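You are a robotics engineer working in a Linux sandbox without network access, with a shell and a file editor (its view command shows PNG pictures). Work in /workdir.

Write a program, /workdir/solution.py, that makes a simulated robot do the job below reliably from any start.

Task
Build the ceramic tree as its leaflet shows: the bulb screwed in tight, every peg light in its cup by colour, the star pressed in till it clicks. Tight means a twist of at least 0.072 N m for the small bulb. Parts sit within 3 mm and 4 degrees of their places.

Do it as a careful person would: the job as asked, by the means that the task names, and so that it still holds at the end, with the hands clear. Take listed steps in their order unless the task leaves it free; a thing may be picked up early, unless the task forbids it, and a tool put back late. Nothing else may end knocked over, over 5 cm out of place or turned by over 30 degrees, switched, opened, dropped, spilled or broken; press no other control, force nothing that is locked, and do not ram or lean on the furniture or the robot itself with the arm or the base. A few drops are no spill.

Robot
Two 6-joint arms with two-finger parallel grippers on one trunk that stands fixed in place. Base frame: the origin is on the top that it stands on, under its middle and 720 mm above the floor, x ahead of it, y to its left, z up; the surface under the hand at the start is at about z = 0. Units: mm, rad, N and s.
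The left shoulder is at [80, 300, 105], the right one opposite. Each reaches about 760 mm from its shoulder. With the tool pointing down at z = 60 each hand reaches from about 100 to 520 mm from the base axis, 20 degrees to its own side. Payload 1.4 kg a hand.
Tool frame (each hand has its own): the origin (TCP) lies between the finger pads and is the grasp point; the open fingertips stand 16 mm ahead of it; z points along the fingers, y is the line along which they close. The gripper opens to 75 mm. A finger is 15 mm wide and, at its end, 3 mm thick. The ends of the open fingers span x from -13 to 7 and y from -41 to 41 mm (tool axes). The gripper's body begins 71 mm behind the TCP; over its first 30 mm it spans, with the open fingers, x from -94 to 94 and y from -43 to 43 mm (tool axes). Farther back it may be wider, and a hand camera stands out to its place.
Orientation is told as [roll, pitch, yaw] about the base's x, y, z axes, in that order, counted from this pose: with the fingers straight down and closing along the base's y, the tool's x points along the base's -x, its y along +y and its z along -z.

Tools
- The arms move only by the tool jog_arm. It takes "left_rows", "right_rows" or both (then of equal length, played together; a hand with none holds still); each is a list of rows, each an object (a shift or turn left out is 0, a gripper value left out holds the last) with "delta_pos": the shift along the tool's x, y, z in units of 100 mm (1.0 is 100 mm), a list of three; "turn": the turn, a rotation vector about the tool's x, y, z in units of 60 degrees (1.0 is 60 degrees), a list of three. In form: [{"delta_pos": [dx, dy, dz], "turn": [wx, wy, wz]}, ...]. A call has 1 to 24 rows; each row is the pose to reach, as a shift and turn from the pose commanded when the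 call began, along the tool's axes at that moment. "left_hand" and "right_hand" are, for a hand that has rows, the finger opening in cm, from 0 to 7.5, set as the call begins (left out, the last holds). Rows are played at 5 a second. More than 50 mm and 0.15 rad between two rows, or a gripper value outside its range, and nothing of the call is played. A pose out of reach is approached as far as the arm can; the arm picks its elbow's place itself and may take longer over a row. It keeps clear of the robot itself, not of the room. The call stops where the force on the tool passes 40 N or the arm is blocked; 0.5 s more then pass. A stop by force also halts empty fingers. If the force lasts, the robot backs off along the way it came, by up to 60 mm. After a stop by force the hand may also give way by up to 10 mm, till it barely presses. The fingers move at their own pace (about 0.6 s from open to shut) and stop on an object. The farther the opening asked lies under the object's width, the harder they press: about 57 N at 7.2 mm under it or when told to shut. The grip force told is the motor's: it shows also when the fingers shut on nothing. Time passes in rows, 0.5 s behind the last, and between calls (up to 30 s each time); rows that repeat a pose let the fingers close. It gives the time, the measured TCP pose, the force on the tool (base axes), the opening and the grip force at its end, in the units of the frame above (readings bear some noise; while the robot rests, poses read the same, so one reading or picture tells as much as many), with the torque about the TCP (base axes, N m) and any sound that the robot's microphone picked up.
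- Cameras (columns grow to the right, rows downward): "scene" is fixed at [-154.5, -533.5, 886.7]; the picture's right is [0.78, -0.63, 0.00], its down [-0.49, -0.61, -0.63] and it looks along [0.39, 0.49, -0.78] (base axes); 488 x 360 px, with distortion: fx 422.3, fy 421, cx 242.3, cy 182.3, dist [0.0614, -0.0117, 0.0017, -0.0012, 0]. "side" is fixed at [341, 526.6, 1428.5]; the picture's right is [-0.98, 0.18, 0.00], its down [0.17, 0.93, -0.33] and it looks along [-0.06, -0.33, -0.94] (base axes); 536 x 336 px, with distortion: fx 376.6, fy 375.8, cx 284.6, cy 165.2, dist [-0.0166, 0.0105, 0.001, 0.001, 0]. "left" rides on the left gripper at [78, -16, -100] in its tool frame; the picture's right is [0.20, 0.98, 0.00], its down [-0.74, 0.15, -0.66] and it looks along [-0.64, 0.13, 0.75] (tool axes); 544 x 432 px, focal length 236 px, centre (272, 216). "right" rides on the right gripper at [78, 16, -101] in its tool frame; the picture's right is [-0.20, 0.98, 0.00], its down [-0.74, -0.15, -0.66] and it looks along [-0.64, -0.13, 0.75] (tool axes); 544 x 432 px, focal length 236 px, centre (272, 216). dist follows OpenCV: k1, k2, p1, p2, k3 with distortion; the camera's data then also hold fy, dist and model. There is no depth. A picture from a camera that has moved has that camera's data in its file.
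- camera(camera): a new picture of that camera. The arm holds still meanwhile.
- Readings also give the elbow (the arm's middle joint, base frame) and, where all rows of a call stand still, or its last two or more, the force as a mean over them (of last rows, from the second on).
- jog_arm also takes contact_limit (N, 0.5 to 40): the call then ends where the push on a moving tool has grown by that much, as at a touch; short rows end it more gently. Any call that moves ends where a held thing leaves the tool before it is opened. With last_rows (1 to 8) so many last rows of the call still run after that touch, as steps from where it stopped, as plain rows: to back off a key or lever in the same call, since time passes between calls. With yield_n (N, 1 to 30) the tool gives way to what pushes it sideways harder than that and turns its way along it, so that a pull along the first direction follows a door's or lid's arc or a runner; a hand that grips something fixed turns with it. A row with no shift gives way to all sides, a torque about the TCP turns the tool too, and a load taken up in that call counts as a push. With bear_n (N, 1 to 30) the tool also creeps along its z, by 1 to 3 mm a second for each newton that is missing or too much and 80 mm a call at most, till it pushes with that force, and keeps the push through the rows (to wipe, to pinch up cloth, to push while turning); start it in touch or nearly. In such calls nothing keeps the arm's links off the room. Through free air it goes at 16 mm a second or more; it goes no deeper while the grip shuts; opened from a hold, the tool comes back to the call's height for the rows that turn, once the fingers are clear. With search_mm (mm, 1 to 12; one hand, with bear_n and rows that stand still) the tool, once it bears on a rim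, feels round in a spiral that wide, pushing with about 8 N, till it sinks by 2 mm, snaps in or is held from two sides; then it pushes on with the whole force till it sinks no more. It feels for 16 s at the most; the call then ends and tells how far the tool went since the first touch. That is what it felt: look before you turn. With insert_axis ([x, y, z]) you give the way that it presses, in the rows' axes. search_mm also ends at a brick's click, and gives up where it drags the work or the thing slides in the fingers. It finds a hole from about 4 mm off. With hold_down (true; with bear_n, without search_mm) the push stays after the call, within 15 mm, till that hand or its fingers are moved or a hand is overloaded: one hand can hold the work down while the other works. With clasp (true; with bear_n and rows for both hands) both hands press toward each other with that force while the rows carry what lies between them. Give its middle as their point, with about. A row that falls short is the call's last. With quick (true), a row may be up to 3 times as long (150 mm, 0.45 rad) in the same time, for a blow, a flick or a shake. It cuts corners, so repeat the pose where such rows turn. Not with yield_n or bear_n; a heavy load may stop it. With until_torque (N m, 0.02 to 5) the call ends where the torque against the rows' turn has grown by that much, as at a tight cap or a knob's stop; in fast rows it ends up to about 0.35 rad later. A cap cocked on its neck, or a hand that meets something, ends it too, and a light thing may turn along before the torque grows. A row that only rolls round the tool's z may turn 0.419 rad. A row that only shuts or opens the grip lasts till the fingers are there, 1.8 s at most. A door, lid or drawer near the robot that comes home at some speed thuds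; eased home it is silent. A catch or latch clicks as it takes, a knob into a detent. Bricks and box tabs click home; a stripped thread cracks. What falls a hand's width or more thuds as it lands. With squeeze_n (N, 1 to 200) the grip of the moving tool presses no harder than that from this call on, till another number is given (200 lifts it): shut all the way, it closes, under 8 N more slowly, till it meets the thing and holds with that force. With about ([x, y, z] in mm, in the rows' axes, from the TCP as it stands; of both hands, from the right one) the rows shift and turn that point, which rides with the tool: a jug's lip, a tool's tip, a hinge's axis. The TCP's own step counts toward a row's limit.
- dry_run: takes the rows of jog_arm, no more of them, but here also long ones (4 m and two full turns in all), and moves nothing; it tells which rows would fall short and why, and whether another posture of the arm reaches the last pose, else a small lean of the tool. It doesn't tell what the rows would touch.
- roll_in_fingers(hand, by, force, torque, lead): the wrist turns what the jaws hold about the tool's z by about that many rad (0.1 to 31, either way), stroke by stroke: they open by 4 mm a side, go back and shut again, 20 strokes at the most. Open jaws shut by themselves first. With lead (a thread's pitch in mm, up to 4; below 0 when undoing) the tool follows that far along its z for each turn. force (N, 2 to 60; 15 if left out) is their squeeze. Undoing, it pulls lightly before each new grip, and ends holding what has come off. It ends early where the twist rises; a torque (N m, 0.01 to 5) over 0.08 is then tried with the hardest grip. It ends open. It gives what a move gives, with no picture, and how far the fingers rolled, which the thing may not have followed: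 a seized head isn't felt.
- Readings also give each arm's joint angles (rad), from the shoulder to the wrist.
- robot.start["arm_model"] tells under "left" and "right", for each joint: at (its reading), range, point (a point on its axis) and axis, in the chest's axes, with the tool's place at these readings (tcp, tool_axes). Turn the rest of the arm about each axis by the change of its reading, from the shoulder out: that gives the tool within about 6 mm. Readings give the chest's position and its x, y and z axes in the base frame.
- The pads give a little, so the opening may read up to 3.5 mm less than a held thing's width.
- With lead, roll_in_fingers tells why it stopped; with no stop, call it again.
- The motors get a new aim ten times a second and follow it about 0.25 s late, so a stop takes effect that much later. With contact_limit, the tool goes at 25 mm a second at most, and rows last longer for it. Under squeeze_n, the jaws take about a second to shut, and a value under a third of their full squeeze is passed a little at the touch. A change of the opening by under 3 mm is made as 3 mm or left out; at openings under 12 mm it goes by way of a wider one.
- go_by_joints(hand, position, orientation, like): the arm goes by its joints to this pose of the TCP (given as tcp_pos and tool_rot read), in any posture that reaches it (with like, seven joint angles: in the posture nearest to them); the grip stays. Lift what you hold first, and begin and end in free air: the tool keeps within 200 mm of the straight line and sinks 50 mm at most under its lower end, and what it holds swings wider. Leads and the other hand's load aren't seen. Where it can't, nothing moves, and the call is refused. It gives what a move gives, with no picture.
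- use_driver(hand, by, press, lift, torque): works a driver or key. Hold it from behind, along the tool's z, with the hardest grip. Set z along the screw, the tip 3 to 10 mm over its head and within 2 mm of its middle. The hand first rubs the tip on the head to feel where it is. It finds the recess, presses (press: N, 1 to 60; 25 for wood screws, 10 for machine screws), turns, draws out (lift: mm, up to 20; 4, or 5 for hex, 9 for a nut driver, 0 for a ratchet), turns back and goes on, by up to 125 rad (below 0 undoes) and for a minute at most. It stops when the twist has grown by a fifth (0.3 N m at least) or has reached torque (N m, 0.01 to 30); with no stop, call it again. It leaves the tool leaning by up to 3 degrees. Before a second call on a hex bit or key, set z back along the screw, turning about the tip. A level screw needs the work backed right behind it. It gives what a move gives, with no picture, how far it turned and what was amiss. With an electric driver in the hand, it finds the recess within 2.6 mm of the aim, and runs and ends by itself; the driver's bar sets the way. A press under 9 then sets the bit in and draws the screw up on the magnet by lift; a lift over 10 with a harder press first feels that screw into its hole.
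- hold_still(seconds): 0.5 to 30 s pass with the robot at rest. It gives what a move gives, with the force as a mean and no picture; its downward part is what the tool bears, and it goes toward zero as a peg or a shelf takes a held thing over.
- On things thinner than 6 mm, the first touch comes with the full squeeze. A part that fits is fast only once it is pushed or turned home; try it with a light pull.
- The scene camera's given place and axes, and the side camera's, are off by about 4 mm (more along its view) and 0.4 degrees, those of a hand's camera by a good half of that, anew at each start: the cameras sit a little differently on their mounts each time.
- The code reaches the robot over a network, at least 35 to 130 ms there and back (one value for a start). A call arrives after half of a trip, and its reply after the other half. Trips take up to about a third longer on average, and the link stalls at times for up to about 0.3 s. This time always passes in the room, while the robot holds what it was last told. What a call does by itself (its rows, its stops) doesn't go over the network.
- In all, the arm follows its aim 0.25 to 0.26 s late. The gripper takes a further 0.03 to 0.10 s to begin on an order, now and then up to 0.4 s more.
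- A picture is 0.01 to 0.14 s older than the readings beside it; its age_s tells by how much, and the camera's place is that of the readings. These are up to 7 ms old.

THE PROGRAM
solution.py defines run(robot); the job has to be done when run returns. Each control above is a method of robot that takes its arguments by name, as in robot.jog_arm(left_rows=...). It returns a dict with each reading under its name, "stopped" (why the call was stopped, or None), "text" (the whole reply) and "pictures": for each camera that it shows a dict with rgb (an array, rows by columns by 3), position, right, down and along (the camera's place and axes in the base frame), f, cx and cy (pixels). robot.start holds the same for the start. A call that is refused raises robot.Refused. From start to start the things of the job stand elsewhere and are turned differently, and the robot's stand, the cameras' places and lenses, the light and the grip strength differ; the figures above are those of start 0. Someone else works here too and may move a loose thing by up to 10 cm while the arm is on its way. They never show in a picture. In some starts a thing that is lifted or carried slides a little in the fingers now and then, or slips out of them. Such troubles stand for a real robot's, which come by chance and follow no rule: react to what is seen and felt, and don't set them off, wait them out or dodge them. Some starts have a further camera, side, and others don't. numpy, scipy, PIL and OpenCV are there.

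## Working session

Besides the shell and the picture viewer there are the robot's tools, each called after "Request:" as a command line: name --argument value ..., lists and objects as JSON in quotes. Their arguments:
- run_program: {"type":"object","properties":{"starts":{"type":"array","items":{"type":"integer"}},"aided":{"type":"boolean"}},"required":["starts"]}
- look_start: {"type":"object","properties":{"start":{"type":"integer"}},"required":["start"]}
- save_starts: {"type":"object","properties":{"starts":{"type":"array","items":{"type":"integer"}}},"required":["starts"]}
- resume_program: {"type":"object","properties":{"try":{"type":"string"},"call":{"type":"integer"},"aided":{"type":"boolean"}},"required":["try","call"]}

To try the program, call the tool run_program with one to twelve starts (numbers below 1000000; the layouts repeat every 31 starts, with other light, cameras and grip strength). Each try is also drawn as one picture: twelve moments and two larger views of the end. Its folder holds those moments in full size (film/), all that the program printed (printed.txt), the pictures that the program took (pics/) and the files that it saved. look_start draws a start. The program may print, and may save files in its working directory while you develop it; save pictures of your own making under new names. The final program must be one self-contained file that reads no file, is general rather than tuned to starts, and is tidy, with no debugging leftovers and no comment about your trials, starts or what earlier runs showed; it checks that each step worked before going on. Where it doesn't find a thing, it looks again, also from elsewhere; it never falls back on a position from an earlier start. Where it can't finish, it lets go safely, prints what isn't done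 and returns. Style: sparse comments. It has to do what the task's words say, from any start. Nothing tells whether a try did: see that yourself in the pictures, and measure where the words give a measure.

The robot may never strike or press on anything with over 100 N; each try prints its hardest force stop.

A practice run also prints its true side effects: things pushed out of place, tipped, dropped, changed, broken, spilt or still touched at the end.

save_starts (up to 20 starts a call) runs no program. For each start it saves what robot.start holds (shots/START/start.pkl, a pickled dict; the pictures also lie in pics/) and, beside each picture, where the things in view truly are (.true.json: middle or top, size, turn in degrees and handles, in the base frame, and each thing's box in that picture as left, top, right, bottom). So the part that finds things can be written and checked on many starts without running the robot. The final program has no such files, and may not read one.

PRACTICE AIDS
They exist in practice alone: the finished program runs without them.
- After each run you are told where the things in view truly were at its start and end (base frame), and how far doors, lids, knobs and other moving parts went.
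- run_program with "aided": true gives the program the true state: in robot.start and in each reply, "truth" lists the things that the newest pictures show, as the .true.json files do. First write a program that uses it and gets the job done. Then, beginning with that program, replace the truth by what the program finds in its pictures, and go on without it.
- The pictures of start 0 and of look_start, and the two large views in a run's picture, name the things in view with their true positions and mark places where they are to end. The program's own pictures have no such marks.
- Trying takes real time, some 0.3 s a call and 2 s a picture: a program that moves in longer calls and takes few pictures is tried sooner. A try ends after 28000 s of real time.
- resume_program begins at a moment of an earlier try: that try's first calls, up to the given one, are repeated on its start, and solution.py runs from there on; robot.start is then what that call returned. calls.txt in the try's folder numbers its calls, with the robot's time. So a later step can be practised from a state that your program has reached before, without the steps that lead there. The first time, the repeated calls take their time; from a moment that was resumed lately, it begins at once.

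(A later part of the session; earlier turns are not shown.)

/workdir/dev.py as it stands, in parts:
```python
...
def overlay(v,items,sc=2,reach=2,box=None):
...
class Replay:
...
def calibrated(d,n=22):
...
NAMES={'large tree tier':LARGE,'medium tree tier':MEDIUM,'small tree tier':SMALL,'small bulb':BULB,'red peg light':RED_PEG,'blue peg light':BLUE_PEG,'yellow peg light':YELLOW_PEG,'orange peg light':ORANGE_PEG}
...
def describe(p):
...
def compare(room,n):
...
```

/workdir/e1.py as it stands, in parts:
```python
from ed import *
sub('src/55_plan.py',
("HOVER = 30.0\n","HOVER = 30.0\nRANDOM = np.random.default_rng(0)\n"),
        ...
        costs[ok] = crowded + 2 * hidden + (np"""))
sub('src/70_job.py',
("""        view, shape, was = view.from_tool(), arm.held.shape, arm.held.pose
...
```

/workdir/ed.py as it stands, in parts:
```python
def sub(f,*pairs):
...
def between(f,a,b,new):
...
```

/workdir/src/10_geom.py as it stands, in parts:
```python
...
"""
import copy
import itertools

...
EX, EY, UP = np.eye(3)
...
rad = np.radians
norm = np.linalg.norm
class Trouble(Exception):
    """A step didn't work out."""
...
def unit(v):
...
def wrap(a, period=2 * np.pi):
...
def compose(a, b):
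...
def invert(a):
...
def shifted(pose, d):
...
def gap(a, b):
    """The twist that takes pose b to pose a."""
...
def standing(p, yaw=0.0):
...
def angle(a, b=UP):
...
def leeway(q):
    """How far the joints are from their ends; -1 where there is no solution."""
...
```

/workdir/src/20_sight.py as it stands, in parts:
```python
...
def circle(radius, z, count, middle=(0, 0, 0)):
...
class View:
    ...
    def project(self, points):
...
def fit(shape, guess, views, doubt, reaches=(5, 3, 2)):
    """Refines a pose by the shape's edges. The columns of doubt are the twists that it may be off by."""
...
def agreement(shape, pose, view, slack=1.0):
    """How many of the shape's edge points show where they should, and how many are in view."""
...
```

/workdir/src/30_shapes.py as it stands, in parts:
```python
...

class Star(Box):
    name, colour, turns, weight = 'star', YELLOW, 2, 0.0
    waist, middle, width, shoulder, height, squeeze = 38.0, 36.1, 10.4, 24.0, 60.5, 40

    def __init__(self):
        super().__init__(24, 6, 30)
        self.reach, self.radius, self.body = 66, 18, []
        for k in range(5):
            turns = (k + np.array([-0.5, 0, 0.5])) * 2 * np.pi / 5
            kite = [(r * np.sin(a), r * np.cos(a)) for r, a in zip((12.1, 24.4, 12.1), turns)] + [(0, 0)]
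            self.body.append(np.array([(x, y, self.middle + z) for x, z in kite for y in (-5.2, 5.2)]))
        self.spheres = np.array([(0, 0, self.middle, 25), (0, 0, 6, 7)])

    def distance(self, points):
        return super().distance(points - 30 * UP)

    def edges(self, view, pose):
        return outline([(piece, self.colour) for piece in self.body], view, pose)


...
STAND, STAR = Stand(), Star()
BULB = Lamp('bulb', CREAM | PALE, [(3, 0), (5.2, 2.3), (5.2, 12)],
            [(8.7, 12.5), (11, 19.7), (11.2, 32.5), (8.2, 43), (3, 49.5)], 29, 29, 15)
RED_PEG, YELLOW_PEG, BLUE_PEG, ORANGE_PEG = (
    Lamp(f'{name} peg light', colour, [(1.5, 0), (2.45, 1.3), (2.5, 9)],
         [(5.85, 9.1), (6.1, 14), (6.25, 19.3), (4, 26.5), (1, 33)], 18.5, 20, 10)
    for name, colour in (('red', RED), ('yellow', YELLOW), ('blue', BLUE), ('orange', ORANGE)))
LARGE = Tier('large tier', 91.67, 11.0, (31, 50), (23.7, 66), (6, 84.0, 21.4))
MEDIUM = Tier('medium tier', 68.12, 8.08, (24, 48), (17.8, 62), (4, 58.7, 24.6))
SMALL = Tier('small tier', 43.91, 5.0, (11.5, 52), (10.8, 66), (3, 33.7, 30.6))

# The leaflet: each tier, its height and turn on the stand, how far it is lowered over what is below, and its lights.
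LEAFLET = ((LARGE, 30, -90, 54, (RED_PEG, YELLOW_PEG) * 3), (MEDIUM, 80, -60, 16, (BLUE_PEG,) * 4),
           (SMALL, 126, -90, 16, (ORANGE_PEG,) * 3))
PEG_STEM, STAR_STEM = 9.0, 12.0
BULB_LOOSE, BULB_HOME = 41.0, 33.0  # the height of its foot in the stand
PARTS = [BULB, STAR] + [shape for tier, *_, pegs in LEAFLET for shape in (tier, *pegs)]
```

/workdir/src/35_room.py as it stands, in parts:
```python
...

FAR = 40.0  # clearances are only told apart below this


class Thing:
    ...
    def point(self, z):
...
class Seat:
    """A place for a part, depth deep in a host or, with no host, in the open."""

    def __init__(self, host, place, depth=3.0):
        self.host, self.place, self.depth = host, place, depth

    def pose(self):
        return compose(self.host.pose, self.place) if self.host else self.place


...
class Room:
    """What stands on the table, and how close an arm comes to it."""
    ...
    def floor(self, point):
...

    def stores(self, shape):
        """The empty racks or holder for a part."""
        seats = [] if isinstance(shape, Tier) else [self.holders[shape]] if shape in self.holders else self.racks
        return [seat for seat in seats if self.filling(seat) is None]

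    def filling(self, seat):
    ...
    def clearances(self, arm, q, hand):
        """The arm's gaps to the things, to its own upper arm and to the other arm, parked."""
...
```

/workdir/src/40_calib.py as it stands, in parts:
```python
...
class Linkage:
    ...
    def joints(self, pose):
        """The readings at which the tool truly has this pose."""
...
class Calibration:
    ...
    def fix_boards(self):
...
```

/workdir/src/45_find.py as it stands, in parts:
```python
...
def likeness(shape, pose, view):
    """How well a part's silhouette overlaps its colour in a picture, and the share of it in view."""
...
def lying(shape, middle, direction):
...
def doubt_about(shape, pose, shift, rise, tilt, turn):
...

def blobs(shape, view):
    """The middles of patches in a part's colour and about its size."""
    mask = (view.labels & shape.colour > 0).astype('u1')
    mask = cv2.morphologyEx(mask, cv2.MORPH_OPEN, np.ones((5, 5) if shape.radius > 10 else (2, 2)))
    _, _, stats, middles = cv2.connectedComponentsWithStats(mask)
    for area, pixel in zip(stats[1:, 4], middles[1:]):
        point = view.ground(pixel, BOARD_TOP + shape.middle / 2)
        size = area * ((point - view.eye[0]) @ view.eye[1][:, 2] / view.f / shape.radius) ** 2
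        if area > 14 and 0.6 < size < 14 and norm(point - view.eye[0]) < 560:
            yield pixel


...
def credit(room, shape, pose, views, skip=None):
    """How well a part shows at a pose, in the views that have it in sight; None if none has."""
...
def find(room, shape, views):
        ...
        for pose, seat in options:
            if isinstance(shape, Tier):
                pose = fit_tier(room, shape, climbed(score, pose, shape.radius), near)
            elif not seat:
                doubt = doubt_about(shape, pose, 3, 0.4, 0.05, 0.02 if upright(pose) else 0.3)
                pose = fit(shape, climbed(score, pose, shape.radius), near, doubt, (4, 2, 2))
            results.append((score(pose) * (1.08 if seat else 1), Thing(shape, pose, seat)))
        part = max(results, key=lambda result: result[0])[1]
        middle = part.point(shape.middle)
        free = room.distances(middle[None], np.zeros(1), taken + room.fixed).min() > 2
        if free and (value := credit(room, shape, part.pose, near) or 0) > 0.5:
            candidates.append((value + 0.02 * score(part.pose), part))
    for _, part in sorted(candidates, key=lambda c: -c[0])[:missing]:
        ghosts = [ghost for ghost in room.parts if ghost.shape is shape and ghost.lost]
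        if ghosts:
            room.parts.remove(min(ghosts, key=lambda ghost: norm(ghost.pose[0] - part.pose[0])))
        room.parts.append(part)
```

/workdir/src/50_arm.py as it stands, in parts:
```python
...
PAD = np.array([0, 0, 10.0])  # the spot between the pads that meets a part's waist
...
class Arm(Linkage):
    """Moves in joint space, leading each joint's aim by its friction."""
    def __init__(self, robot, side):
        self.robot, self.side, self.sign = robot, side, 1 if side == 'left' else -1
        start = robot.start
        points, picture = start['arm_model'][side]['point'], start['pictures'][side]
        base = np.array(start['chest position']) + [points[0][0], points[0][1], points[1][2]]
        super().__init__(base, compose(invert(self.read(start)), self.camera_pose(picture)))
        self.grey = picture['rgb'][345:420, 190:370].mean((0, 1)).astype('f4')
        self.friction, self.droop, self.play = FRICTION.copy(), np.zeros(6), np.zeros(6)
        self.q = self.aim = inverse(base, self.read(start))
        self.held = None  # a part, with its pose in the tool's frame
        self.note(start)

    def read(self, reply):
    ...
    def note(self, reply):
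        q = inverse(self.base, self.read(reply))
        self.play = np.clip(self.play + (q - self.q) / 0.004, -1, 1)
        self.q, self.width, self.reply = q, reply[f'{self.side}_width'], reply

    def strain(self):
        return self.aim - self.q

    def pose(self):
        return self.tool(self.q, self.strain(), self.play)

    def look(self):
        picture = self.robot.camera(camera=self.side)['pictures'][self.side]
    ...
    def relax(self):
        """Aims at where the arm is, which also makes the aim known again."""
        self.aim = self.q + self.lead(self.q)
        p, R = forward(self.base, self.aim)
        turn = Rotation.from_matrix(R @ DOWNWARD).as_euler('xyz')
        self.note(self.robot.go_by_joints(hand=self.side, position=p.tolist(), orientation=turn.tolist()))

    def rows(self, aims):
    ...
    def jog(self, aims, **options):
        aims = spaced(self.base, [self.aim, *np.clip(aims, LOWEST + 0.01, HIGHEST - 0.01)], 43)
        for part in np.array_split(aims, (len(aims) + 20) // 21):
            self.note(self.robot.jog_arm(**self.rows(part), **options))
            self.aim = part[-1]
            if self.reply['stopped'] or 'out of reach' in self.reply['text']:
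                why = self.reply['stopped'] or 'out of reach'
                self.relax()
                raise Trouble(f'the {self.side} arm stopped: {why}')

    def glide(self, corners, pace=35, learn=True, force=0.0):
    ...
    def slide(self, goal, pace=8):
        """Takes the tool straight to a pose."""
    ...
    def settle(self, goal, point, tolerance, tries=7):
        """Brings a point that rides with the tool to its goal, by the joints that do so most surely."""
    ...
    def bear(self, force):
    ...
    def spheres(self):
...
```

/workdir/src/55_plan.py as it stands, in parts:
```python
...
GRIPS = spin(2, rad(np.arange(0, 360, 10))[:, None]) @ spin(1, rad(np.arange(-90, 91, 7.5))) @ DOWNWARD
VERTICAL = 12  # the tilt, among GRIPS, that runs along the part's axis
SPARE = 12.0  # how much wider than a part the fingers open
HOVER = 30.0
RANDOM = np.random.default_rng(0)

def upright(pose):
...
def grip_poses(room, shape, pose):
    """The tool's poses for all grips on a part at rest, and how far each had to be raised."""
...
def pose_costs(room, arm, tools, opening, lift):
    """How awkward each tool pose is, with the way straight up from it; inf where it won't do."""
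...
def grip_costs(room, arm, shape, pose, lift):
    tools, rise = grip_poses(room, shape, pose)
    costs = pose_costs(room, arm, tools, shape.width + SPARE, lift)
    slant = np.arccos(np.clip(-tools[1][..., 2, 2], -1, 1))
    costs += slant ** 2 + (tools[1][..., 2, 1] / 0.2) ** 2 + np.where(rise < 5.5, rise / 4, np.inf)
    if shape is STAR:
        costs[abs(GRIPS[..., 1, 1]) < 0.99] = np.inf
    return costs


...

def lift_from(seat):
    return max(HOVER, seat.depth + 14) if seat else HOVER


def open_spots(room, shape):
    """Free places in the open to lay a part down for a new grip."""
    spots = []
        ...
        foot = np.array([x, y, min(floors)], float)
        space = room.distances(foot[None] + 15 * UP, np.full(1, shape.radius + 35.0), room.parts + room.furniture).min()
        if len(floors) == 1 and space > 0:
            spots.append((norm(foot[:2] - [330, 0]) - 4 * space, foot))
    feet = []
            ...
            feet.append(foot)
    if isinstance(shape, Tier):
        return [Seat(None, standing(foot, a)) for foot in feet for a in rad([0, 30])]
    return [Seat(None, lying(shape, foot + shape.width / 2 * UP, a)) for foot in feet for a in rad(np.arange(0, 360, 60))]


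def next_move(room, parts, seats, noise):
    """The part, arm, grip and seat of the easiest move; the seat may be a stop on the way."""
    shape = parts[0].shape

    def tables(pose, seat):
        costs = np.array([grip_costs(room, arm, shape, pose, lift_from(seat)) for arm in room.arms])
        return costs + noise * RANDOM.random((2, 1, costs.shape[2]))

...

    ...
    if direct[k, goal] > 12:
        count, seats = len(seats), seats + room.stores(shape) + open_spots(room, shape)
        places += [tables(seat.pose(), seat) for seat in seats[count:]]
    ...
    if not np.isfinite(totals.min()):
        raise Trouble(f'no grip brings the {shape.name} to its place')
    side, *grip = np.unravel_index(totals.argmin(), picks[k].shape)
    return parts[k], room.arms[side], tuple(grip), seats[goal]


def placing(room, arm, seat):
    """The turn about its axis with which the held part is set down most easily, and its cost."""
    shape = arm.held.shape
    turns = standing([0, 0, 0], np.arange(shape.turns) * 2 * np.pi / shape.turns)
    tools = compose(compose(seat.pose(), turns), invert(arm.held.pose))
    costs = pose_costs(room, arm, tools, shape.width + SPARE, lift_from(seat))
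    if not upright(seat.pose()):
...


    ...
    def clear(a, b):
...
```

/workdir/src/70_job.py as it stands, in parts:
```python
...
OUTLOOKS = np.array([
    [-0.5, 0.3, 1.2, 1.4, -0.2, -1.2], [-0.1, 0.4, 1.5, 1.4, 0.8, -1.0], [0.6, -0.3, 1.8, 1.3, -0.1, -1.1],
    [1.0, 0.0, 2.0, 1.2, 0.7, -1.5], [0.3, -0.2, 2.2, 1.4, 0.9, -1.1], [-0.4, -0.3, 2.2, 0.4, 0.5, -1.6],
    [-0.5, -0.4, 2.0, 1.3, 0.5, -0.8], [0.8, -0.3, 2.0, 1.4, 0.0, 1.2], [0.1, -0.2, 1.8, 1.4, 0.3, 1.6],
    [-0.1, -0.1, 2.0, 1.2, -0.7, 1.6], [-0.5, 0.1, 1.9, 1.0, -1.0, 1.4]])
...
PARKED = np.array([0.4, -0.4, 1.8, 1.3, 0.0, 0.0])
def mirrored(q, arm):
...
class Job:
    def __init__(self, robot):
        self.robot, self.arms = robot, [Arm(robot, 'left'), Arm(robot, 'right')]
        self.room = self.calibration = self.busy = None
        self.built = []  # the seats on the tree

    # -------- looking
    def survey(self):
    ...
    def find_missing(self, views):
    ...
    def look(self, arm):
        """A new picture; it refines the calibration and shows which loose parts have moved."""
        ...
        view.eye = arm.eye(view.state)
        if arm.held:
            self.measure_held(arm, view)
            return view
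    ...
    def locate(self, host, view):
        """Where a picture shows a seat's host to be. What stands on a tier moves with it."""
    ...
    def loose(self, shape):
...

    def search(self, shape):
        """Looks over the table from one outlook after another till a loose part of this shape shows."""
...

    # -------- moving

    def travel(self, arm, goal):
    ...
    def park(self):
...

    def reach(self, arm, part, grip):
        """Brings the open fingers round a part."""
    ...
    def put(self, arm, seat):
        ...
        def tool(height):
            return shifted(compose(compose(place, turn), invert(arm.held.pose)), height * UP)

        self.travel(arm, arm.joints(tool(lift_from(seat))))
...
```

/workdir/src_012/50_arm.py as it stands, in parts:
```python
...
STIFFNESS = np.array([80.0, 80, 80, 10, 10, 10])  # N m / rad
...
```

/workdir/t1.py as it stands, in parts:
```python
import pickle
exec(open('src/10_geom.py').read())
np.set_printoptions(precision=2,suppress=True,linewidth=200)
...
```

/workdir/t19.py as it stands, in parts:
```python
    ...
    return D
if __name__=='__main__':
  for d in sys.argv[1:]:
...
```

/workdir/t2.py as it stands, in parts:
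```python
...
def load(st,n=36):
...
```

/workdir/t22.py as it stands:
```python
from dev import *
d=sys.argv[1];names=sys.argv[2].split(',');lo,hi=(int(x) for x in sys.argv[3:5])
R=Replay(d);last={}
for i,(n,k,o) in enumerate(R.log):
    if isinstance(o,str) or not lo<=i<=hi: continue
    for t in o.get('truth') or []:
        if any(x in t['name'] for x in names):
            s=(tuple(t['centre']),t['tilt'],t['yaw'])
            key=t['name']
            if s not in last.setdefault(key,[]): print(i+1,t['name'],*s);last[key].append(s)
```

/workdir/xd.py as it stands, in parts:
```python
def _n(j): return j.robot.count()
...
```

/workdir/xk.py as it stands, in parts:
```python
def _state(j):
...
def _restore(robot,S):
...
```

```bash
cd /workdir && grep -h TROUBLE runs/016_start11/printed.txt runs/016_start26/printed.txt | grep -v "no grip" | cut -c1-140; python3 t22.py runs/016_start3 peg 920 2000 | awk '{printf "%s%s ", $2,$8}'; cat > e2.py <<'E'
from ed import *
sub('src/10_geom.py',("import copy\n","import contextlib\nimport copy\n"))
sub('src/30_shapes.py',
("class Star(Box):",'''class Bundle(Round):
    """Stands in for a lying lamp that is gripped from any side, even by its ends."""
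    turns, weight, shoulder = 36, 0.0, 1.5

    def __init__(self, lamp):
        super().__init__([(lamp.height / 2, 0), (lamp.height / 2, lamp.width)])
        self.name, self.squeeze, self.width, self.waist = lamp.name, lamp.squeeze, lamp.height, lamp.width / 2
        self.spheres = np.array([(0, 0, self.radius - 4, self.radius)])


class Star(Box):'''),
("""how far it is lowered over what is below, and its lights.
LEAFLET = ((LARGE, 30, -90, 54, (RED_PEG, YELLOW_PEG) * 3), (MEDIUM, 80, -60, 16, (BLUE_PEG,) * 4),
           (SMALL, 126, -90, 16, (ORANGE_PEG,) * 3))
PEG_STEM, STAR_STEM = 9.0, 12.0""","""and its lights.
LEAFLET = ((LARGE, 30, -90, (RED_PEG, YELLOW_PEG) * 3), (MEDIUM, 80, -60, (BLUE_PEG,) * 4),
           (SMALL, 126, -90, (ORANGE_PEG,) * 3))
PEG_STEM, STAR_STEM, COLLAR = 9.0, 12.0, 16.0"""))
sub('src/35_room.py',
('''    """A place for a part, depth deep in a host or, with no host, in the open."""

    def __init__(self, host, place, depth=3.0):
        self.host, self.place, self.depth = host, place, depth
''','''    """A place for a part, depth deep in a host or, with no host, in the open. It is clear at the height lift."""

    def __init__(self, host, place, depth=3.0, lift=HOVER):
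        self.host, self.place, self.depth, self.lift = host, place, depth, lift
'''),
("FAR = 40.0  # clearances are only told apart below this\n","FAR = 40.0  # clearances are only told apart below this\nHOVER = 30.0\n"),
("    def stores(self","""    def off_tree(self, point):
        \"\"\"How far a point lies outside the ground that the tree will cover.\"\"\"
        return norm((point - self.stand.pose[0])[:2]) - LARGE.radius

    def stores(self"""))
sub('src/45_find.py',
("def blobs(shape, view):",'''def right_way(shape, pose, views):
    """The given pose or, if its outline fits the pictures better, that of a lamp lying the other way round."""
    if upright(pose) or shape is STAR:
        return pose
    axis = pose[1][:, 2]
    turned = [lying(shape, pose[0] + z * axis, np.arctan2(-axis[1], -axis[0])) for z in (shape.middle, shape.height - shape.middle)]
    turned = [fit(shape, p, views, doubt_about(shape, p, 3, 0.4, 0.05, 0.2), (6, 4, 2, 2)) for p in turned]
    return max([pose, *turned], key=lambda p: sum(agreement(shape, p, view, 0.7)[0] for view in views))


def blobs(shape, view):'''),
("""        middle = part.point(shape.middle)
        free""","""        part.pose = right_way(shape, part.pose, near)
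        middle = part.point(shape.middle)
        free"""))
sub('src/50_arm.py',
("        self.held = None  # a part, with its pose in the tool's frame\n","        self.held = None  # a part, with its pose in the tool's frame\n        self.sounds = ''\n"),
("""reply[f'{self.side}_width'], reply
""","""reply[f'{self.side}_width'], reply
        self.sounds += str(reply.get('heard', ''))

    def call(self, control, **arguments):
        try:
            self.note(control(**arguments))
        except self.robot.Refused as refusal:
            raise Trouble(f'a move of the {self.side} arm was refused: {refusal}') from refusal
"""),
("self.note(self.robot.go_by_joints(hand=self.side, position=p.tolist(), orientation=turn.tolist()))","self.call(self.robot.go_by_joints, hand=self.side, position=p.tolist(), orientation=turn.tolist())"),
("self.note(self.robot.jog_arm(**self.rows(part), **options))","self.call(self.robot.jog_arm, **self.rows(part), **options)"))
sub('src/55_plan.py',("HOVER = 30.0\n",""),
("""    if shape is STAR:
        costs[""","""    if isinstance(shape, Lamp):
        end_on = abs(unit(GRIPS @ (arm.mount[0] - PAD))[..., 2]) > np.cos(rad(20))
        costs += end_on * (1 if upright(pose) else 5)
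    if shape is STAR:
        costs["""),
("    return max(HOVER, seat.depth + 14) if seat else HOVER","    return seat.lift if seat else HOVER"),
("if len(floors) == 1 and space > 0:","if len(floors) == 1 and space > 0 and room.off_tree(foot) > shape.radius + 50:"),
("    if isinstance(shape, Tier):\n        return [Seat(None","    if isinstance(shape, (Tier, Bundle)):\n        return [Seat(None"),
("shape, pose, lift_from(seat))","shape, pose, seat.lift if seat else HOVER)"),
("shape.width + SPARE, lift_from(seat))","shape.width + SPARE, seat.lift)"),
("""def lift_from(seat):
    return seat.lift if seat else HOVER


""",""),
('''the seat may be a stop on the way."""''','''the seat may be a stop on the way.

    Where no grip will do, the part comes with None for the rest.
    """'''),
("        raise Trouble(f'no grip brings the {shape.name} to its place')\n","        return parts[k], None, None, None\n"),
("        count, seats = len(seats), seats + room.stores(shape) + open_spots(room, shape)","        count, seats = len(seats), seats + spare_seats(room, shape)"),
("def next_move(room",'''def spare_seats(room, shape):
    return room.stores(shape) + open_spots(room, shape)


def next_move(room'''))
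sub('src/35_room.py',("seats = [] if isinstance(shape, Tier) else","seats = [] if isinstance(shape, (Tier, Bundle)) else"))
sub('src/70_job.py',
("""        self.room = self.calibration = self.busy = None
        self.built = []  # the seats on the tree
""","""        self.room = self.calibration = None
        self.busy = self.target = None  # the arm that isn't parked, and the seat that it makes for
        self.built = []  # the seats on the tree
        self.failures = 0
"""),
("""        if arm.held:
            self.measure_held""","""        if arm.held:
            self.measure_held"""))
between('src/70_job.py',"    def search(self, shape):","    # -------- moving",'''    def tour(self, point=None):
        """Pictures from the outlooks that are clear and, if a point is given, face it."""
        for arm in sorted(self.arms, key=lambda arm: arm is not self.busy):
            for q in mirrored(OUTLOOKS, arm):
                eye, axes = arm.eye((q,))
                facing = point is None or angle(unit(point - eye), axes[:, 2]) < 0.7 and norm(point - eye) < 420
                if facing and self.room.clearances(arm, q, arm.spheres()).min() > 15:
                    self.travel(arm, q)
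                    yield self.look(arm)

    def search(self, shape):
        """Looks over the table till a loose part of this shape shows."""
        views = []
        for view in self.tour():
            views.append(view)
            if self.loose(shape):
                return
        self.find_missing(views)
        if not self.loose(shape):
            raise Trouble(f'no {shape.name} is to be seen')

    def inspect(self):
        """Looks the tree over; a light that doesn't show in its cup counts as lost."""
        views = list(self.tour(self.room.stand.point(100)))
        for part in self.room.parts:
            if part.seat in self.built and isinstance(part.seat.host.shape, Tier):
                value = credit(self.room, part.shape, part.pose, views, part)
                part.lost = value is not None and value < 0.3

''')
between('src/70_job.py',"    def reach(self, arm, part, grip):",None,'''    def reach(self, arm, part, grip, form=lambda part: part):
        """Brings the open fingers round a part, or round what form makes of it."""
        shape = part.shape

        def tool():
            return tuple(poses[grip] for poses in grip_poses(self.room, form(part).shape, form(part).pose)[0])

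        planned = tool()
        arm.grip(form(part).shape.width + SPARE)
        self.travel(arm, arm.joints(shifted(planned, HOVER * UP)))
        view = self.look(arm)
        if not part.lost:
            pose = fit(shape, part.pose, [view], doubt_about(shape, part.pose, 1.0, 0.5, 0.02, 0.05), (7, 4, 2))
            part.pose = right_way(shape, pose, [view], 1.25)
        if part.lost or norm(gap(tool(), planned) * [1, 1, 1, 20, 20, 20]) > 6:
            raise Trouble(f'the {shape.name} has moved')
        arm.slide(shifted(tool(), 12 * UP))
        arm.settle(shifted(tool(), 12 * UP), PAD, 1.5)
        arm.settle(tool(), PAD, 0.55)
        if norm(arm.miss(tool(), PAD)[:3]) > 3:
            raise Trouble(f'the fingers did not get round the {shape.name}')

    def grasp(self, arm, part, widest=0):
        shape, hold = part.shape, compose(invert(arm.pose()), part.pose)
        arm.grip(0, shape.squeeze, 8)
        if not shape.width - 5 < arm.width < max(shape.width, widest) + 4:
            part.lost = True
            raise Trouble(f'the fingers missed the {shape.name}')
        self.room.parts.remove(part)
        off_middle = (hold[0] + shape.waist * hold[1][:, 2])[1]
        arm.held, part.pose, part.seat = part, shifted(hold, -off_middle * EY), None

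    def release(self, arm):
        part, arm.held = arm.held, None
        part.pose = compose(arm.pose(), part.pose)
        self.room.parts.append(part)
        arm.grip(max(part.shape.width, arm.width) + SPARE, part.shape.squeeze, 6)
        arm.slide(shifted(arm.pose(), HOVER * UP))
        return part

    def take(self, arm, part, grip):
        lift = part.seat.lift if part.seat else HOVER
        self.reach(arm, part, grip)
        self.grasp(arm, part)
        arm.slide(shifted(arm.pose(), lift * UP), 6)
        self.look(arm)

    def fetch(self, part):
        """Lifts a lying lamp that no square grip reaches into the open, held any way round."""
        def form(part):
            middle = part.point(part.shape.height / 2)
            return Thing(Bundle(part.shape), standing([*middle[:2], self.room.floor(middle)]))

        if upright(part.pose) or not isinstance(part.shape, Lamp):
            raise Trouble(f'no grip brings the {part.shape.name} to its place')
        bundle = form(part)
        _, arm, grip, seat = next_move(self.room, [bundle], open_spots(self.room, bundle.shape), min(self.failures, 3))
        if not arm:
            raise Trouble(f'the {part.shape.name} is out of reach')
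        self.reach(arm, part, grip, form)
        bundle.pose = compose(invert(arm.pose()), form(part).pose)
        self.grasp(arm, part, bundle.shape.width)
        arm.slide(shifted(arm.pose(), HOVER * UP), 6)
        goal = compose(compose(seat.pose(), placing(self.room, arm, bundle, seat)[0]), invert(bundle.pose))
        self.travel(arm, arm.joints(shifted(goal, HOVER * UP)))
        arm.slide(shifted(goal, 4 * UP), 5)
        arm.settle(goal, PAD, 0.8)
        self.release(arm).lost = True
        self.look(arm)

    def aside(self, arm):
        seats = spare_seats(self.room, arm.held.shape)
        return min(seats, key=lambda seat: placing(self.room, arm, arm.held, seat)[1], default=self.target)

    def put(self, arm, seat):
        """Sets the held part into a seat or, if it is held too awkwardly for that, aside."""
        part = arm.held
        if np.isinf(placing(self.room, arm, part, seat)[1]):
            seat = self.aside(arm)
        turn, cost = placing(self.room, arm, part, seat)
        if np.isinf(cost):
            raise Trouble(f'the {part.shape.name} cannot be set down as it is held')
        place, above = seat.pose(), seat.depth + 3

        def tool(height):
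            return shifted(compose(compose(place, turn), invert(part.pose)), height * UP)

        self.travel(arm, arm.joints(tool(seat.lift)))
        for _ in range(4):
            view = self.look(arm)
            if seat.host and not isinstance(part.shape, Tier):
                place = compose(self.locate(seat.host, view), seat.place)
            miss = arm.miss(tool(above), part.pose[0])
            if norm(miss[3:]) > 0.12 and np.isinf(pose_costs(self.room, arm, tuple(a[None] for a in tool(0)), arm.width + 8, HOVER)):
                raise Trouble(f'the {part.shape.name} has turned in the fingers')
            if norm(miss[:3]) > 3:
                arm.slide(tool(above + 1), 5)
            arm.settle(tool(above), part.pose[0], 0.35 if norm(miss[:3]) <= 3 else 0.9)
            if norm(miss[:3]) <= 3:
                break
        self.lower(arm, seat, tool)
        self.check(arm, self.release(arm), seat)

    def lower(self, arm, seat, tool):
        """Down in short stages, each trued up; a part that stalls on the rim is lifted off again."""
        shape, foot = arm.held.shape, arm.held.pose[0]
        arm.sounds = ''
        if seat.host:
            for height in (seat.depth - 1, seat.depth - 4.5):
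                arm.settle(tool(height), foot, 0.35, 5)
            if arm.miss(tool(seat.depth), foot)[2] < 1.5:
                arm.slide(tool(seat.depth + 14))
                raise Trouble(f'the {shape.name} did not go in')
        if isinstance(shape, Tier):
            arm.settle(tool(3), foot, 0.4, 5)
        arm.settle(tool(0), foot, 0.5, 3)
        if shape is STAR and seat in self.built and not self.press(arm):
            arm.slide(tool(seat.depth + 14))
            raise Trouble('the star did not click')

    def press(self, arm):
        """Pushes down, harder and harder, till a catch is heard to take."""
        def clicked():
            return 'snap' in arm.sounds or 'click' in arm.sounds

        with contextlib.suppress(Trouble):
            for force in range(6, 40, 3):
                if not clicked():
                    arm.bear(force)
            arm.bear(0)
        return clicked()

    def check(self, arm, part, seat):
        """Sees whether a part that was let go sits in its seat; if not, it counts as loose."""
        shape = part.shape
        part.seat = seat if seat.host else None
        view = self.look(arm)
        if not seat.host:
            return
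        tier = isinstance(shape, Tier)
        place = seat.pose() if tier else compose(self.locate(seat.host, view), seat.place)
        doubt = np.diag([1.5, 1.5, 1.5, 0.02, 0.02, 0.06] if tier else [0.7, 0.7, 3, 0.04, 0.04, 0.05])
        pose = fit(shape, place, [view], doubt, (9, 5, 3, 2))
        self.off = off = gap(pose, place)
        self.value = value = credit(self.room, shape, pose, [view], part)
        gone = value is not None and value < 0.4
        part.pose = pose if tier else seat.pose()
        clicked = shape is STAR and seat in self.built
        if not clicked and (gone or norm(off[:3]) > (3.5 if tier else 5.5) or norm(off[3:5]) > rad(3 if tier else 10)):
            part.pose, part.seat, part.lost = pose, None, gone
            raise Trouble(f'the {shape.name} does not sit right')

    def recover(self, trouble):
        """Gets the hand free after a step that went wrong."""
        self.failures += 1
        arm = self.busy
        if not arm:
            return
        if arm.held and arm.width < arm.held.shape.width - 6:
            arm.held = None
        with contextlib.suppress(Trouble):
            if not arm.held and arm.reply[f'{arm.side}_finger_force'] > 2:
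                arm.grip(min(max(arm.width, 12) + SPARE, 75))
            if self.room.clearances(arm, arm.q, arm.spheres()).min() < 8:
                arm.slide(shifted(arm.pose(), 25 * UP))

    def holding(self):
        return self.busy and self.busy.held

    def withdraw(self):
        """Sets down what is still held and takes the hands away."""
        for _ in range(3):
            try:
                if self.holding():
                    self.put(self.busy, self.aside(self.busy))
                return self.park()
            except Trouble as trouble:
                self.recover(trouble)
        if self.holding():
            self.release(self.busy)

    # -------- building

    def transfer(self, parts, seats):
        """One try at bringing one of the parts, or the one that is held, nearer to one of the seats."""
        try:
            if not self.holding():
                part, arm, grip, self.target = next_move(self.room, parts(), seats, min(self.failures, 3))
                if not arm:
                    return self.fetch(part)
                self.take(arm, part, grip)
            self.put(self.busy, self.target or seats[0])
            self.failures = 0
        except Trouble as trouble:
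            self.recover(trouble)

    def install(self, shape, seats):
        """Fills the seats with parts of one shape."""
        def parts():
            if not self.loose(shape):
                self.search(shape)
            return self.loose(shape)

        self.built += [seat for seat in seats if seat not in self.built]
        for _ in range(8 + 4 * len(seats)):
            empty = [seat for seat in seats if not self.room.filling(seat)]
            if not empty:
                return
            self.transfer(parts, empty)
        raise Trouble(f'the {shape.name} is not in its place')

    def make_room(self):
        """Takes away the parts that the large tier would cover or touch."""
        def too_near(part):
            middle = part.point(part.shape.height / 2)
            return not (part.seat or part.lost) and self.room.off_tree(middle) < (25 if part.shape.height > 60 else 15)

        for _ in range(10):
            near = self.holding() or next((part for part in self.room.parts if part.shape is not LARGE and too_near(part)), None)
            if not near:
                return
            self.transfer(lambda: [near], spare_seats(self.room, near.shape))
        raise Trouble('there is no room for the tree')

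    def straighten(self, tier):
        """Brings a seated tier to the tree's axis and the leaflet's bearing."""
        for _ in range(3):
            seat, off = tier.seat, gap(tier.seat.pose(), tier.pose)
            if norm(off[:2]) < 1.8 and abs(off[5]) < rad(1.8):
                return
            costs = np.array([grip_costs(self.room, arm, tier.shape, tier.pose, HOVER) for arm in self.arms])
            if np.isinf(costs.min()):
                return
            side, *grip = np.unravel_index(costs.argmin(), costs.shape)
            arm, self.target = self.arms[side], seat
            self.reach(arm, tier, tuple(grip))
            self.grasp(arm, tier)
            self.look(arm)
            goal = compose(seat.pose(), invert(tier.pose))
            arm.slide(shifted(goal, 2 * UP), 2)
            arm.settle(shifted(goal, 2 * UP), tier.pose[0], 0.35)
            arm.settle(goal, tier.pose[0], 0.5, 2)
            self.check(arm, self.release(arm), seat)

    def stroke(self, arm, bulb, turns, squeeze):
        """Turns the bulb once through the given grips and returns the twists that the wrist met."""
        tools = bulb.point(BULB.waist) - turns @ PAD, turns
        path, twists = arm.joints(tools), []
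        arm.settle((tools[0][0], turns[0]), PAD, 0.6)
        arm.grip(0, squeeze, 8)
        for half in np.array_split(path[1:], 2):
            arm.glide(half, 40, False, 2)
            twists.append(STIFFNESS[5] * (half[-1] - arm.q)[5])
        arm.grip(BULB.width + SPARE)
        arm.glide(path[::-1], 42, False)
        view, stand = self.look(arm), self.room.stand
        seen = self.locate(stand, view)
        stand.pose = shifted(stand.pose, (seen[0] - stand.pose[0]) * [0.5, 0.5, 0])
        guess = compose(seen, standing([0, 0, bulb.pose[0][2] - stand.pose[0][2]]))
        foot = fit(BULB, guess, [view], np.diag([0.2, 0.2, 2, 0.005, 0.005, 0.005]), (5, 3, 2))[0]
        bulb.pose = shifted(stand.pose, (foot - seen[0]) * UP)
        return twists

    def tighten(self, bulb):
        """Screws the bulb down, till the fingers slip on it with well over the twist that is asked."""
        costs = np.array([grip_costs(self.room, arm, BULB, bulb.pose, HOVER)[:, VERTICAL] for arm in self.arms])
        for steps in (18, 12, 6):
            sums = sum(np.roll(costs, k, 1) for k in range(steps + 1))
            if np.isfinite(sums.min()):
                break
        else:
            raise Trouble('there is no room to turn the bulb')
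        side, first = np.unravel_index(sums.argmin(), sums.shape)
        arm, stand, squeeze, idle = self.arms[side], self.room.stand, 6, [0.07]
        self.reach(arm, bulb, (first, VERTICAL))
        turns = stand.pose[1] @ GRIPS[first - np.arange(steps + 1), VERTICAL]
        for count in range(1, 260 // steps):
            twists = self.stroke(arm, bulb, turns, squeeze)
            proud = bulb.pose[0][2] - stand.pose[0][2] - BULB_HOME
            self.screwed(proud, twists, squeeze)
            if proud > 2:
                idle += twists
            elif squeeze > 6 and min(twists) - np.median(idle) > 1.5 * TIGHT:
                return arm.slide(shifted(arm.pose(), HOVER * UP))
            if proud < 2 or count * steps > 130:
                squeeze = min(squeeze + (6 if squeeze == 6 else 3), 21)
        raise Trouble('the bulb is not tight')

    def screwed(self, proud, twists, squeeze):
        print(f'   screw #{_n(self)} {proud:.1f} {twists[0]:.2f} {twists[1]:.2f} {squeeze}')

    def screw_in(self, socket):
        self.install(BULB, [socket])
        self.tighten(self.room.filling(socket))

    def stack(self, shape, seat):
        self.install(shape, [seat])
        self.straighten(self.room.filling(seat))

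    def insist(self, step, *details):
        for _ in range(2):
            try:
                return step(*details)
            except Trouble as trouble:
                self.recover(trouble)
        step(*details)

    def build(self):
        self.survey()
        stand, lights = self.room.stand, []
        self.insist(self.screw_in, Seat(stand, standing([0, 0, BULB_LOOSE]), 5))
        self.make_room()
        for shape, height, turn, pegs in LEAFLET:
            over_bulb = BULB_HOME + BULB.height + 14 - height
            seat = Seat(stand, standing([0, 0, height], rad(turn)), COLLAR, max(HOVER, over_bulb))
            self.insist(self.stack, shape, seat)
            tier = self.room.filling(seat)
            cups = [Seat(tier, standing(cup - PEG_STEM * UP), PEG_STEM) for cup in shape.cups]
            for peg in dict.fromkeys(pegs):
                lights.append((peg, [cup for cup, wanted in zip(cups, pegs) if wanted is peg]))
                self.install(*lights[-1])
            self.insist(self.stack, shape, seat)
        self.install(STAR, [Seat(tier, standing([0, 0, SMALL.height - STAR_STEM]), STAR_STEM)])
        self.insist(self.inspect)
        for peg, cups in lights:
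            self.install(peg, cups)


def run(robot):
    job = Job(robot)
    try:
        job.build()
    except Trouble as trouble:
        print(f'The tree is not finished: {trouble}.')
    with contextlib.suppress(Trouble):
        job.withdraw()
''')
sub('src/55_plan.py',('''def placing(room, arm, seat):
    """The turn about its axis with which the held part is set down most easily, and its cost."""
    shape = arm.held.shape''','''def placing(room, arm, held, seat):
    """The turn about its axis with which a held part is set down most easily, and its cost."""
    shape = held.shape'''),("invert(arm.held.pose))\n    costs = pose_costs","invert(held.pose))\n    costs = pose_costs"))
sub('src/45_find.py',("def right_way(shape, pose, views):","def right_way(shape, pose, views, trust=1.0):"),
("    return max([pose, *turned], key=lambda p: sum(agreement(shape, p, view, 0.7)[0] for view in views))",
"""    hits = np.array([sum(agreement(shape, p, view, 0.7)[0] for view in views) for p in (pose, *turned)])
    return (pose, *turned)[np.argmax(hits * [trust, 1, 1])]"""))
sub('src/30_shapes.py',("PARTS = [","TIGHT = 0.072  # N m\nPARTS = ["))
E
python3 e2.py && ./mk.sh xd.py xk.py tail.py
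cat > t26.py <<'E'
from dev import *
import os,copy
def truth_of(d):
    T={}
    for n,k,o in Replay(d).log[:52]:
        for t in (o.get('truth') or []) if not isinstance(o,str) else []:
            if t['name'] in NAMES: T[t['name'],tuple(t['centre'])]=t
    return list(T.values())
import dev
for d in sys.argv[1:]:
    t0=time.time();j=Job(Replay(d));n=int(d.split('start')[1])
    arms,V,C=calibrated(d);C.fix_boards();j.arms=arms;j.calibration=C;j.room=Room(arms,C.boards);j.find_missing(V[:22])
    dev.truths=lambda n:truth_of(d);compare(j.room,n)
    for o in truth_of(d):
        if o['tilt']>30:
            p=min(j.room.parts,key=lambda p:norm(p.point(p.shape.height/2)-o['centre']));a=p.pose[1][:,2]
            print('   ',describe(p),round(np.degrees(wrap(np.arctan2(a[1],a[0])-rad(o['yaw'])))),end='')
    print()
    exec(open('xk.py').read().split('CK={}')[0]);os.makedirs('states',exist_ok=True);pickle.dump((d,_state(j)),open(f'states/{n}.pkl','wb'))
E
(python3 t26.py runs/016_start{3,9,11,26} runs/017_start{31,32,33,36} > o1.txt 2>&1 & python3 t26.py runs/017_start{37,39,41,43,46,47,48,49} > o2.txt 2>&1; wait); cat o1.txt o2.txt
```

```text
#66 TROUBLE the right arm cannot reach there
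#87 TROUBLE the bulb did not go in
#55 TROUBLE the bulb has moved
#96 TROUBLE the bulb does not sit right [0.5 -0.2 4.7|0.7 1.0 -0.2] 0.6718972895863052
#100 TROUBLE the bulb has moved
red0 yellow0 red0 yellow0 red0 yellow0 blue0 blue0 blue0 orange0 orange0 orange0 1813 solution.py
start 3 found 18 of 18; frame [ 8.2  0.8 -8.8] worst 1.6
    redl(240,506,6.1 T92 y117) 89    bulb(388,-367,20.7 T92 y-95) -82
start 9 found 18 of 18; frame [-3.1  1.7  5.4] worst 1.6
    yell(202,-237,6.6 T90 y170) 91    yell(297,-548,6.2 T87 y79) 90    blul(154,196,5.8 T90 y105) 90
start 11 found 18 of 18; frame [ -2.2   0.3 -14.5] worst 1.2
    yell(300,-182,16.5 T90 y-12) 89    redl(165,320,6.0 T90 y179) -90    oral(133,-367,6.3 T89 y34) 89
start 26 found 18 of 18; frame [-11.9  -1.1  -4.8] worst 1.5
    redl(246,304,15.9 T90 y1) 90    blul(255,-328,16.2 T91 y10) -90    oral(251,-296,16.4 T88 y-3) -90    bulb(338,-395,21.3 T90 y178) -91
start 31 found 18 of 18; frame [-3.3  1.2  0.6] worst 1.5
    redl(236,506,5.9 T92 y79) -91    bulb(391,-416,21.6 T95 y-50) -81
start 32 found 18 of 18; frame [-11.3  -1.9   1.6] worst 1.1

start 33 found 18 of 18; frame [ 5.1 -0.2 -0.8] worst 1.2
    blul(274,-119,6.2 T91 y120) -90
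start 36 found 18 of 18; frame [ 2.6 -1.5  1.9] worst 1.1
    blul(206,-202,6.1 T89 y-129) -89    blul(311,-321,16.2 T91 y12) -89    redl(257,504,6.2 T90 y111) -90
start 37 found 18 of 18; frame [-5.  -1.9 16. ] worst 1.1
    redl(284,512,5.7 T92 y136) -89    redl(270,181,16.4 T90 y-90) -89    bulb(400,-430,20.7 T92 y94) -80
start 39 found 18 of 18; frame [ 7.  -0.  20.7] worst 1.7
    yell(354,-515,6.3 T93 y-88) 91
start 41 found 18 of 18; frame [ 4.3  0.5 -2.3] worst 1.4
    yell(191,-401,6.8 T90 y179) 89    bulb(323,-336,21.1 T93 y-57) -81
start 43 found 18 of 18; frame [  0.8   0.6 -12. ] worst 1.8
    redl(157,85,5.9 T90 y133) 90    blul(288,-148,5.9 T90 y88) -91    bulb(319,-414,21.0 T95 y-107) -81
start 46 found 18 of 18; frame [-13.5   0.7  -6.7] worst 1.2
    redl(168,125,6.1 T89 y179) 90    bulb(288,-386,20.8 T92 y73) -82
start 47 found 18 of 18; frame [ 1.3  1.2 15.3] worst 1.0
    blul(122,241,5.9 T89 y-168) 91    bulb(344,-375,21.0 T93 y60) -81
start 48 found 18 of 18; frame [  0.3  -0.8 -19.1] worst 1.3
    oral(246,-263,16.4 T90 y-5) 90    redl(127,258,6.1 T91 y-180) 90    yell(141,-197,6.2 T90 y-3) -90
  OFF large tree tier [433.0, 440.0, 43.0] 0 [-50.7 -37.4   0.3] 0 -0.2
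start 49 found 18 of 18; frame [ 4.6  1.2 -5.6] worst 1.6
    yell(258,-448,6.4 T91 y-70) 89    bulb(385,-333,20.7 T92 y38) -81
```

```bash
cd /workdir && cat > t27.py <<'E'
from dev import *
exec(open('xk.py').read().split('CK={}')[0])
ims=[]
for f in sorted(glob.glob('states/*.pkl'),key=lambda f:int(f[7:-4])):
    d,S=pickle.load(open(f,'rb'));j=_restore(Replay(d),S);L=[p for p in j.room.parts if not upright(p.pose)]
    if not L: continue
    arms,V,C=calibrated(d)
    for p in L:
        c=p.point(p.shape.height/2)
        def q(v):
            r=v.eye[0]-c
            return likeness(p.shape,p.pose,v)[1]*norm(np.cross(unit(r),p.pose[1][:,2]))/norm(r)
        v=max(V[:22],key=q);r=p.shape.height*.75*v.f/((c-v.eye[0])@v.eye[1][:,2])
        im=cv2.resize(overlay(v,[],4,2,(c,r)),(150,150),interpolation=cv2.INTER_AREA);u=v.project(np.array([p.point(0),p.point(p.shape.height)]));u=(u-v.project(c))*75/r+75
        cv2.circle(im,tuple(u[0].astype(int)),3,(255,255,0),-1);cv2.putText(im,f[7:-4],(2,14),0,.5,(255,255,255),1);ims.append(im)
ims+=[ims[0]*0]*(-len(ims)%9)
cv2.imwrite('v/a.png',np.vstack([np.hstack(ims[i:i+9]) for i in range(0,len(ims),9)]))
E
python3 t27.py
```

```text
(no output)
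```

View /workdir/v/a.png

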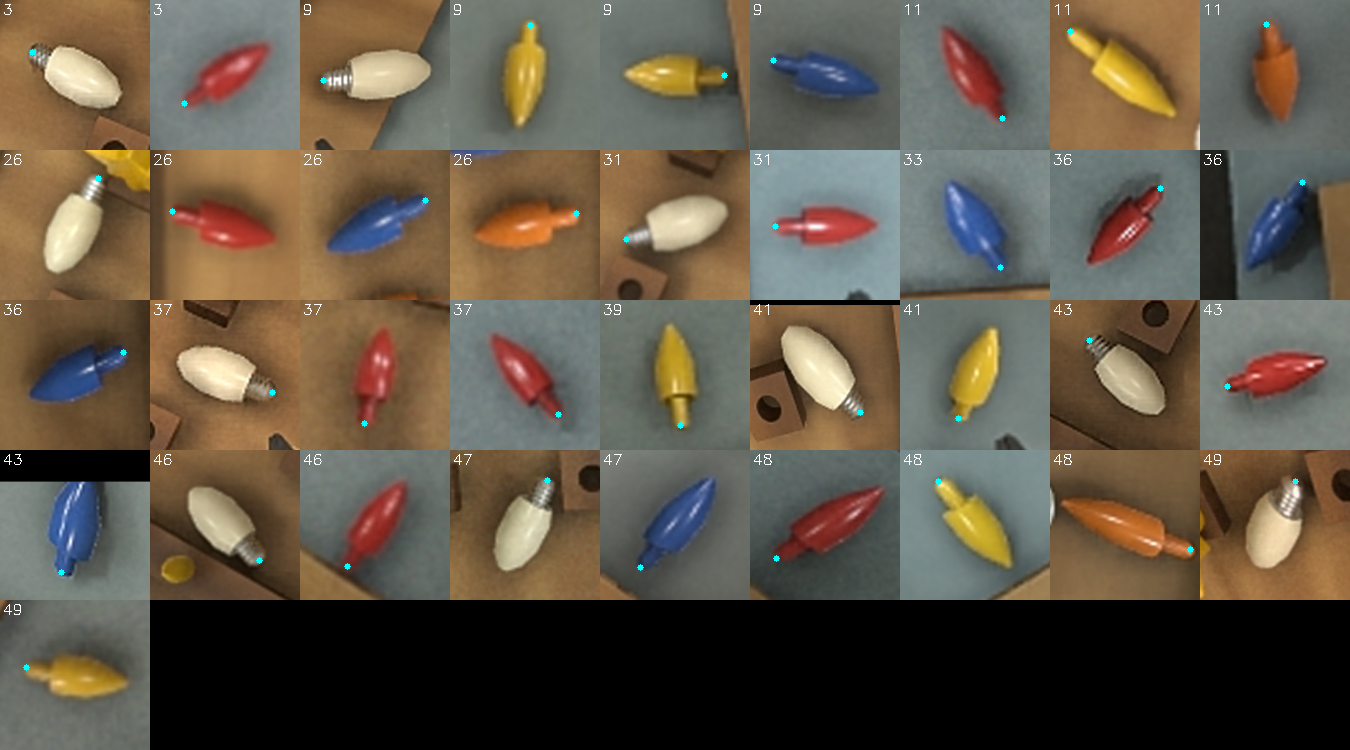

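```bash
cd /workdir && cat > sim.py <<'E'
"""Plans the whole job on saved states with a perfect robot and perfect sight."""
import dev
from dev import *
G=dev.__dict__
exec(open('xk.py').read().split('CK={}')[0],G)
LOG=[];J=[None]
def glide(a,corners,*x,**k):
    for q in corners: assert np.isfinite(q).all()
    a.q=a.aim=np.array(corners[-1]);a.play=0*a.play
def settle(a,goal,*x,**k):
    q=a.joints(goal)
    if leeway(q)<0: raise Trouble('settle out of range')
    glide(a,[q])
def grip(a,o,*x,**k):
    a.width=o;a.reply={a.side+'_finger_force':0}
    if o==0:
        c=compose(a.pose(),(PAD,np.eye(3)))[0];a.width=min(J[0].room.parts,key=lambda p:norm(p.point(p.shape.waist)-c)).shape.width-1
Arm.glide,Arm.settle,Arm.grip=glide,settle,grip
def look(j,arm):
    for p in j.room.parts: p.lost=False
Job.look=look;Job.locate=lambda j,h,v:h.pose;Job.press=lambda j,a:True;Job.screwed=lambda *a:0
G['fit']=lambda s,g,*a:g;G['right_way']=lambda s,p,*a:p;G['credit']=lambda *a:None
def stroke(j,arm,bulb,turns,sq):
    bulb.pose=shifted(j.room.stand.pose,BULB_HOME*UP);return [.3,.3]
Job.stroke=stroke
def wrapm(name,before):
    f=getattr(Job,name)
    def g(s,*a,**k): LOG.append(before(s,*a));return f(s,*a,**k)
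    setattr(Job,name,g)
wrapm('recover',lambda s,t:f'!!{t}!!');wrapm('fetch',lambda s,p:f'FETCH{describe(p)}')
def _take(s,a,p,g):
    c=grip_costs(s.room,a,p.shape,p.pose,30)[g];return f"{a.side[0]}{p.shape.name[:3]}{c:.0f}"+(describe(p) if c>12 else '')
wrapm('take',_take);wrapm('put',lambda s,a,seat:f">{placing(s.room,a,a.held,seat)[1]:.0f}"+('' if seat in s.built else 'RELAY'))
def load(n):
    d,S=pickle.load(open(f'states/{n}.pkl','rb'));j=G['_restore'](Replay(d),S);J[0]=j;LOG.clear()
    for a in j.arms: a.q=a.aim=mirrored(PARKED,a)
    return j
if __name__=='__main__':
    for n in sys.argv[1:]:
        j=load(n);t0=time.time()
        try: j.build();j.withdraw();r='ok'
        except Trouble as t: r=f'FAIL {t}'
        out=[]
        for x in LOG:
            if x not in out[-2:] or x[0] not in '!F': out.append(x)
        print(n,r,f'{time.time()-t0:.0f}s',' '.join(out).replace(' >','>'),flush=True)
E
(python3 sim.py 3 9 11 26 31 32 33 36 > o1.txt 2>&1 & python3 sim.py 37 39 41 43 46 47 48 49 > o2.txt 2>&1; wait); cat o1.txt o2.txt | cut -c1-700
```

```text
Still running in the background as job /tmp/bash_jobs.1000/5a9cf664027e (pid 5289).
```

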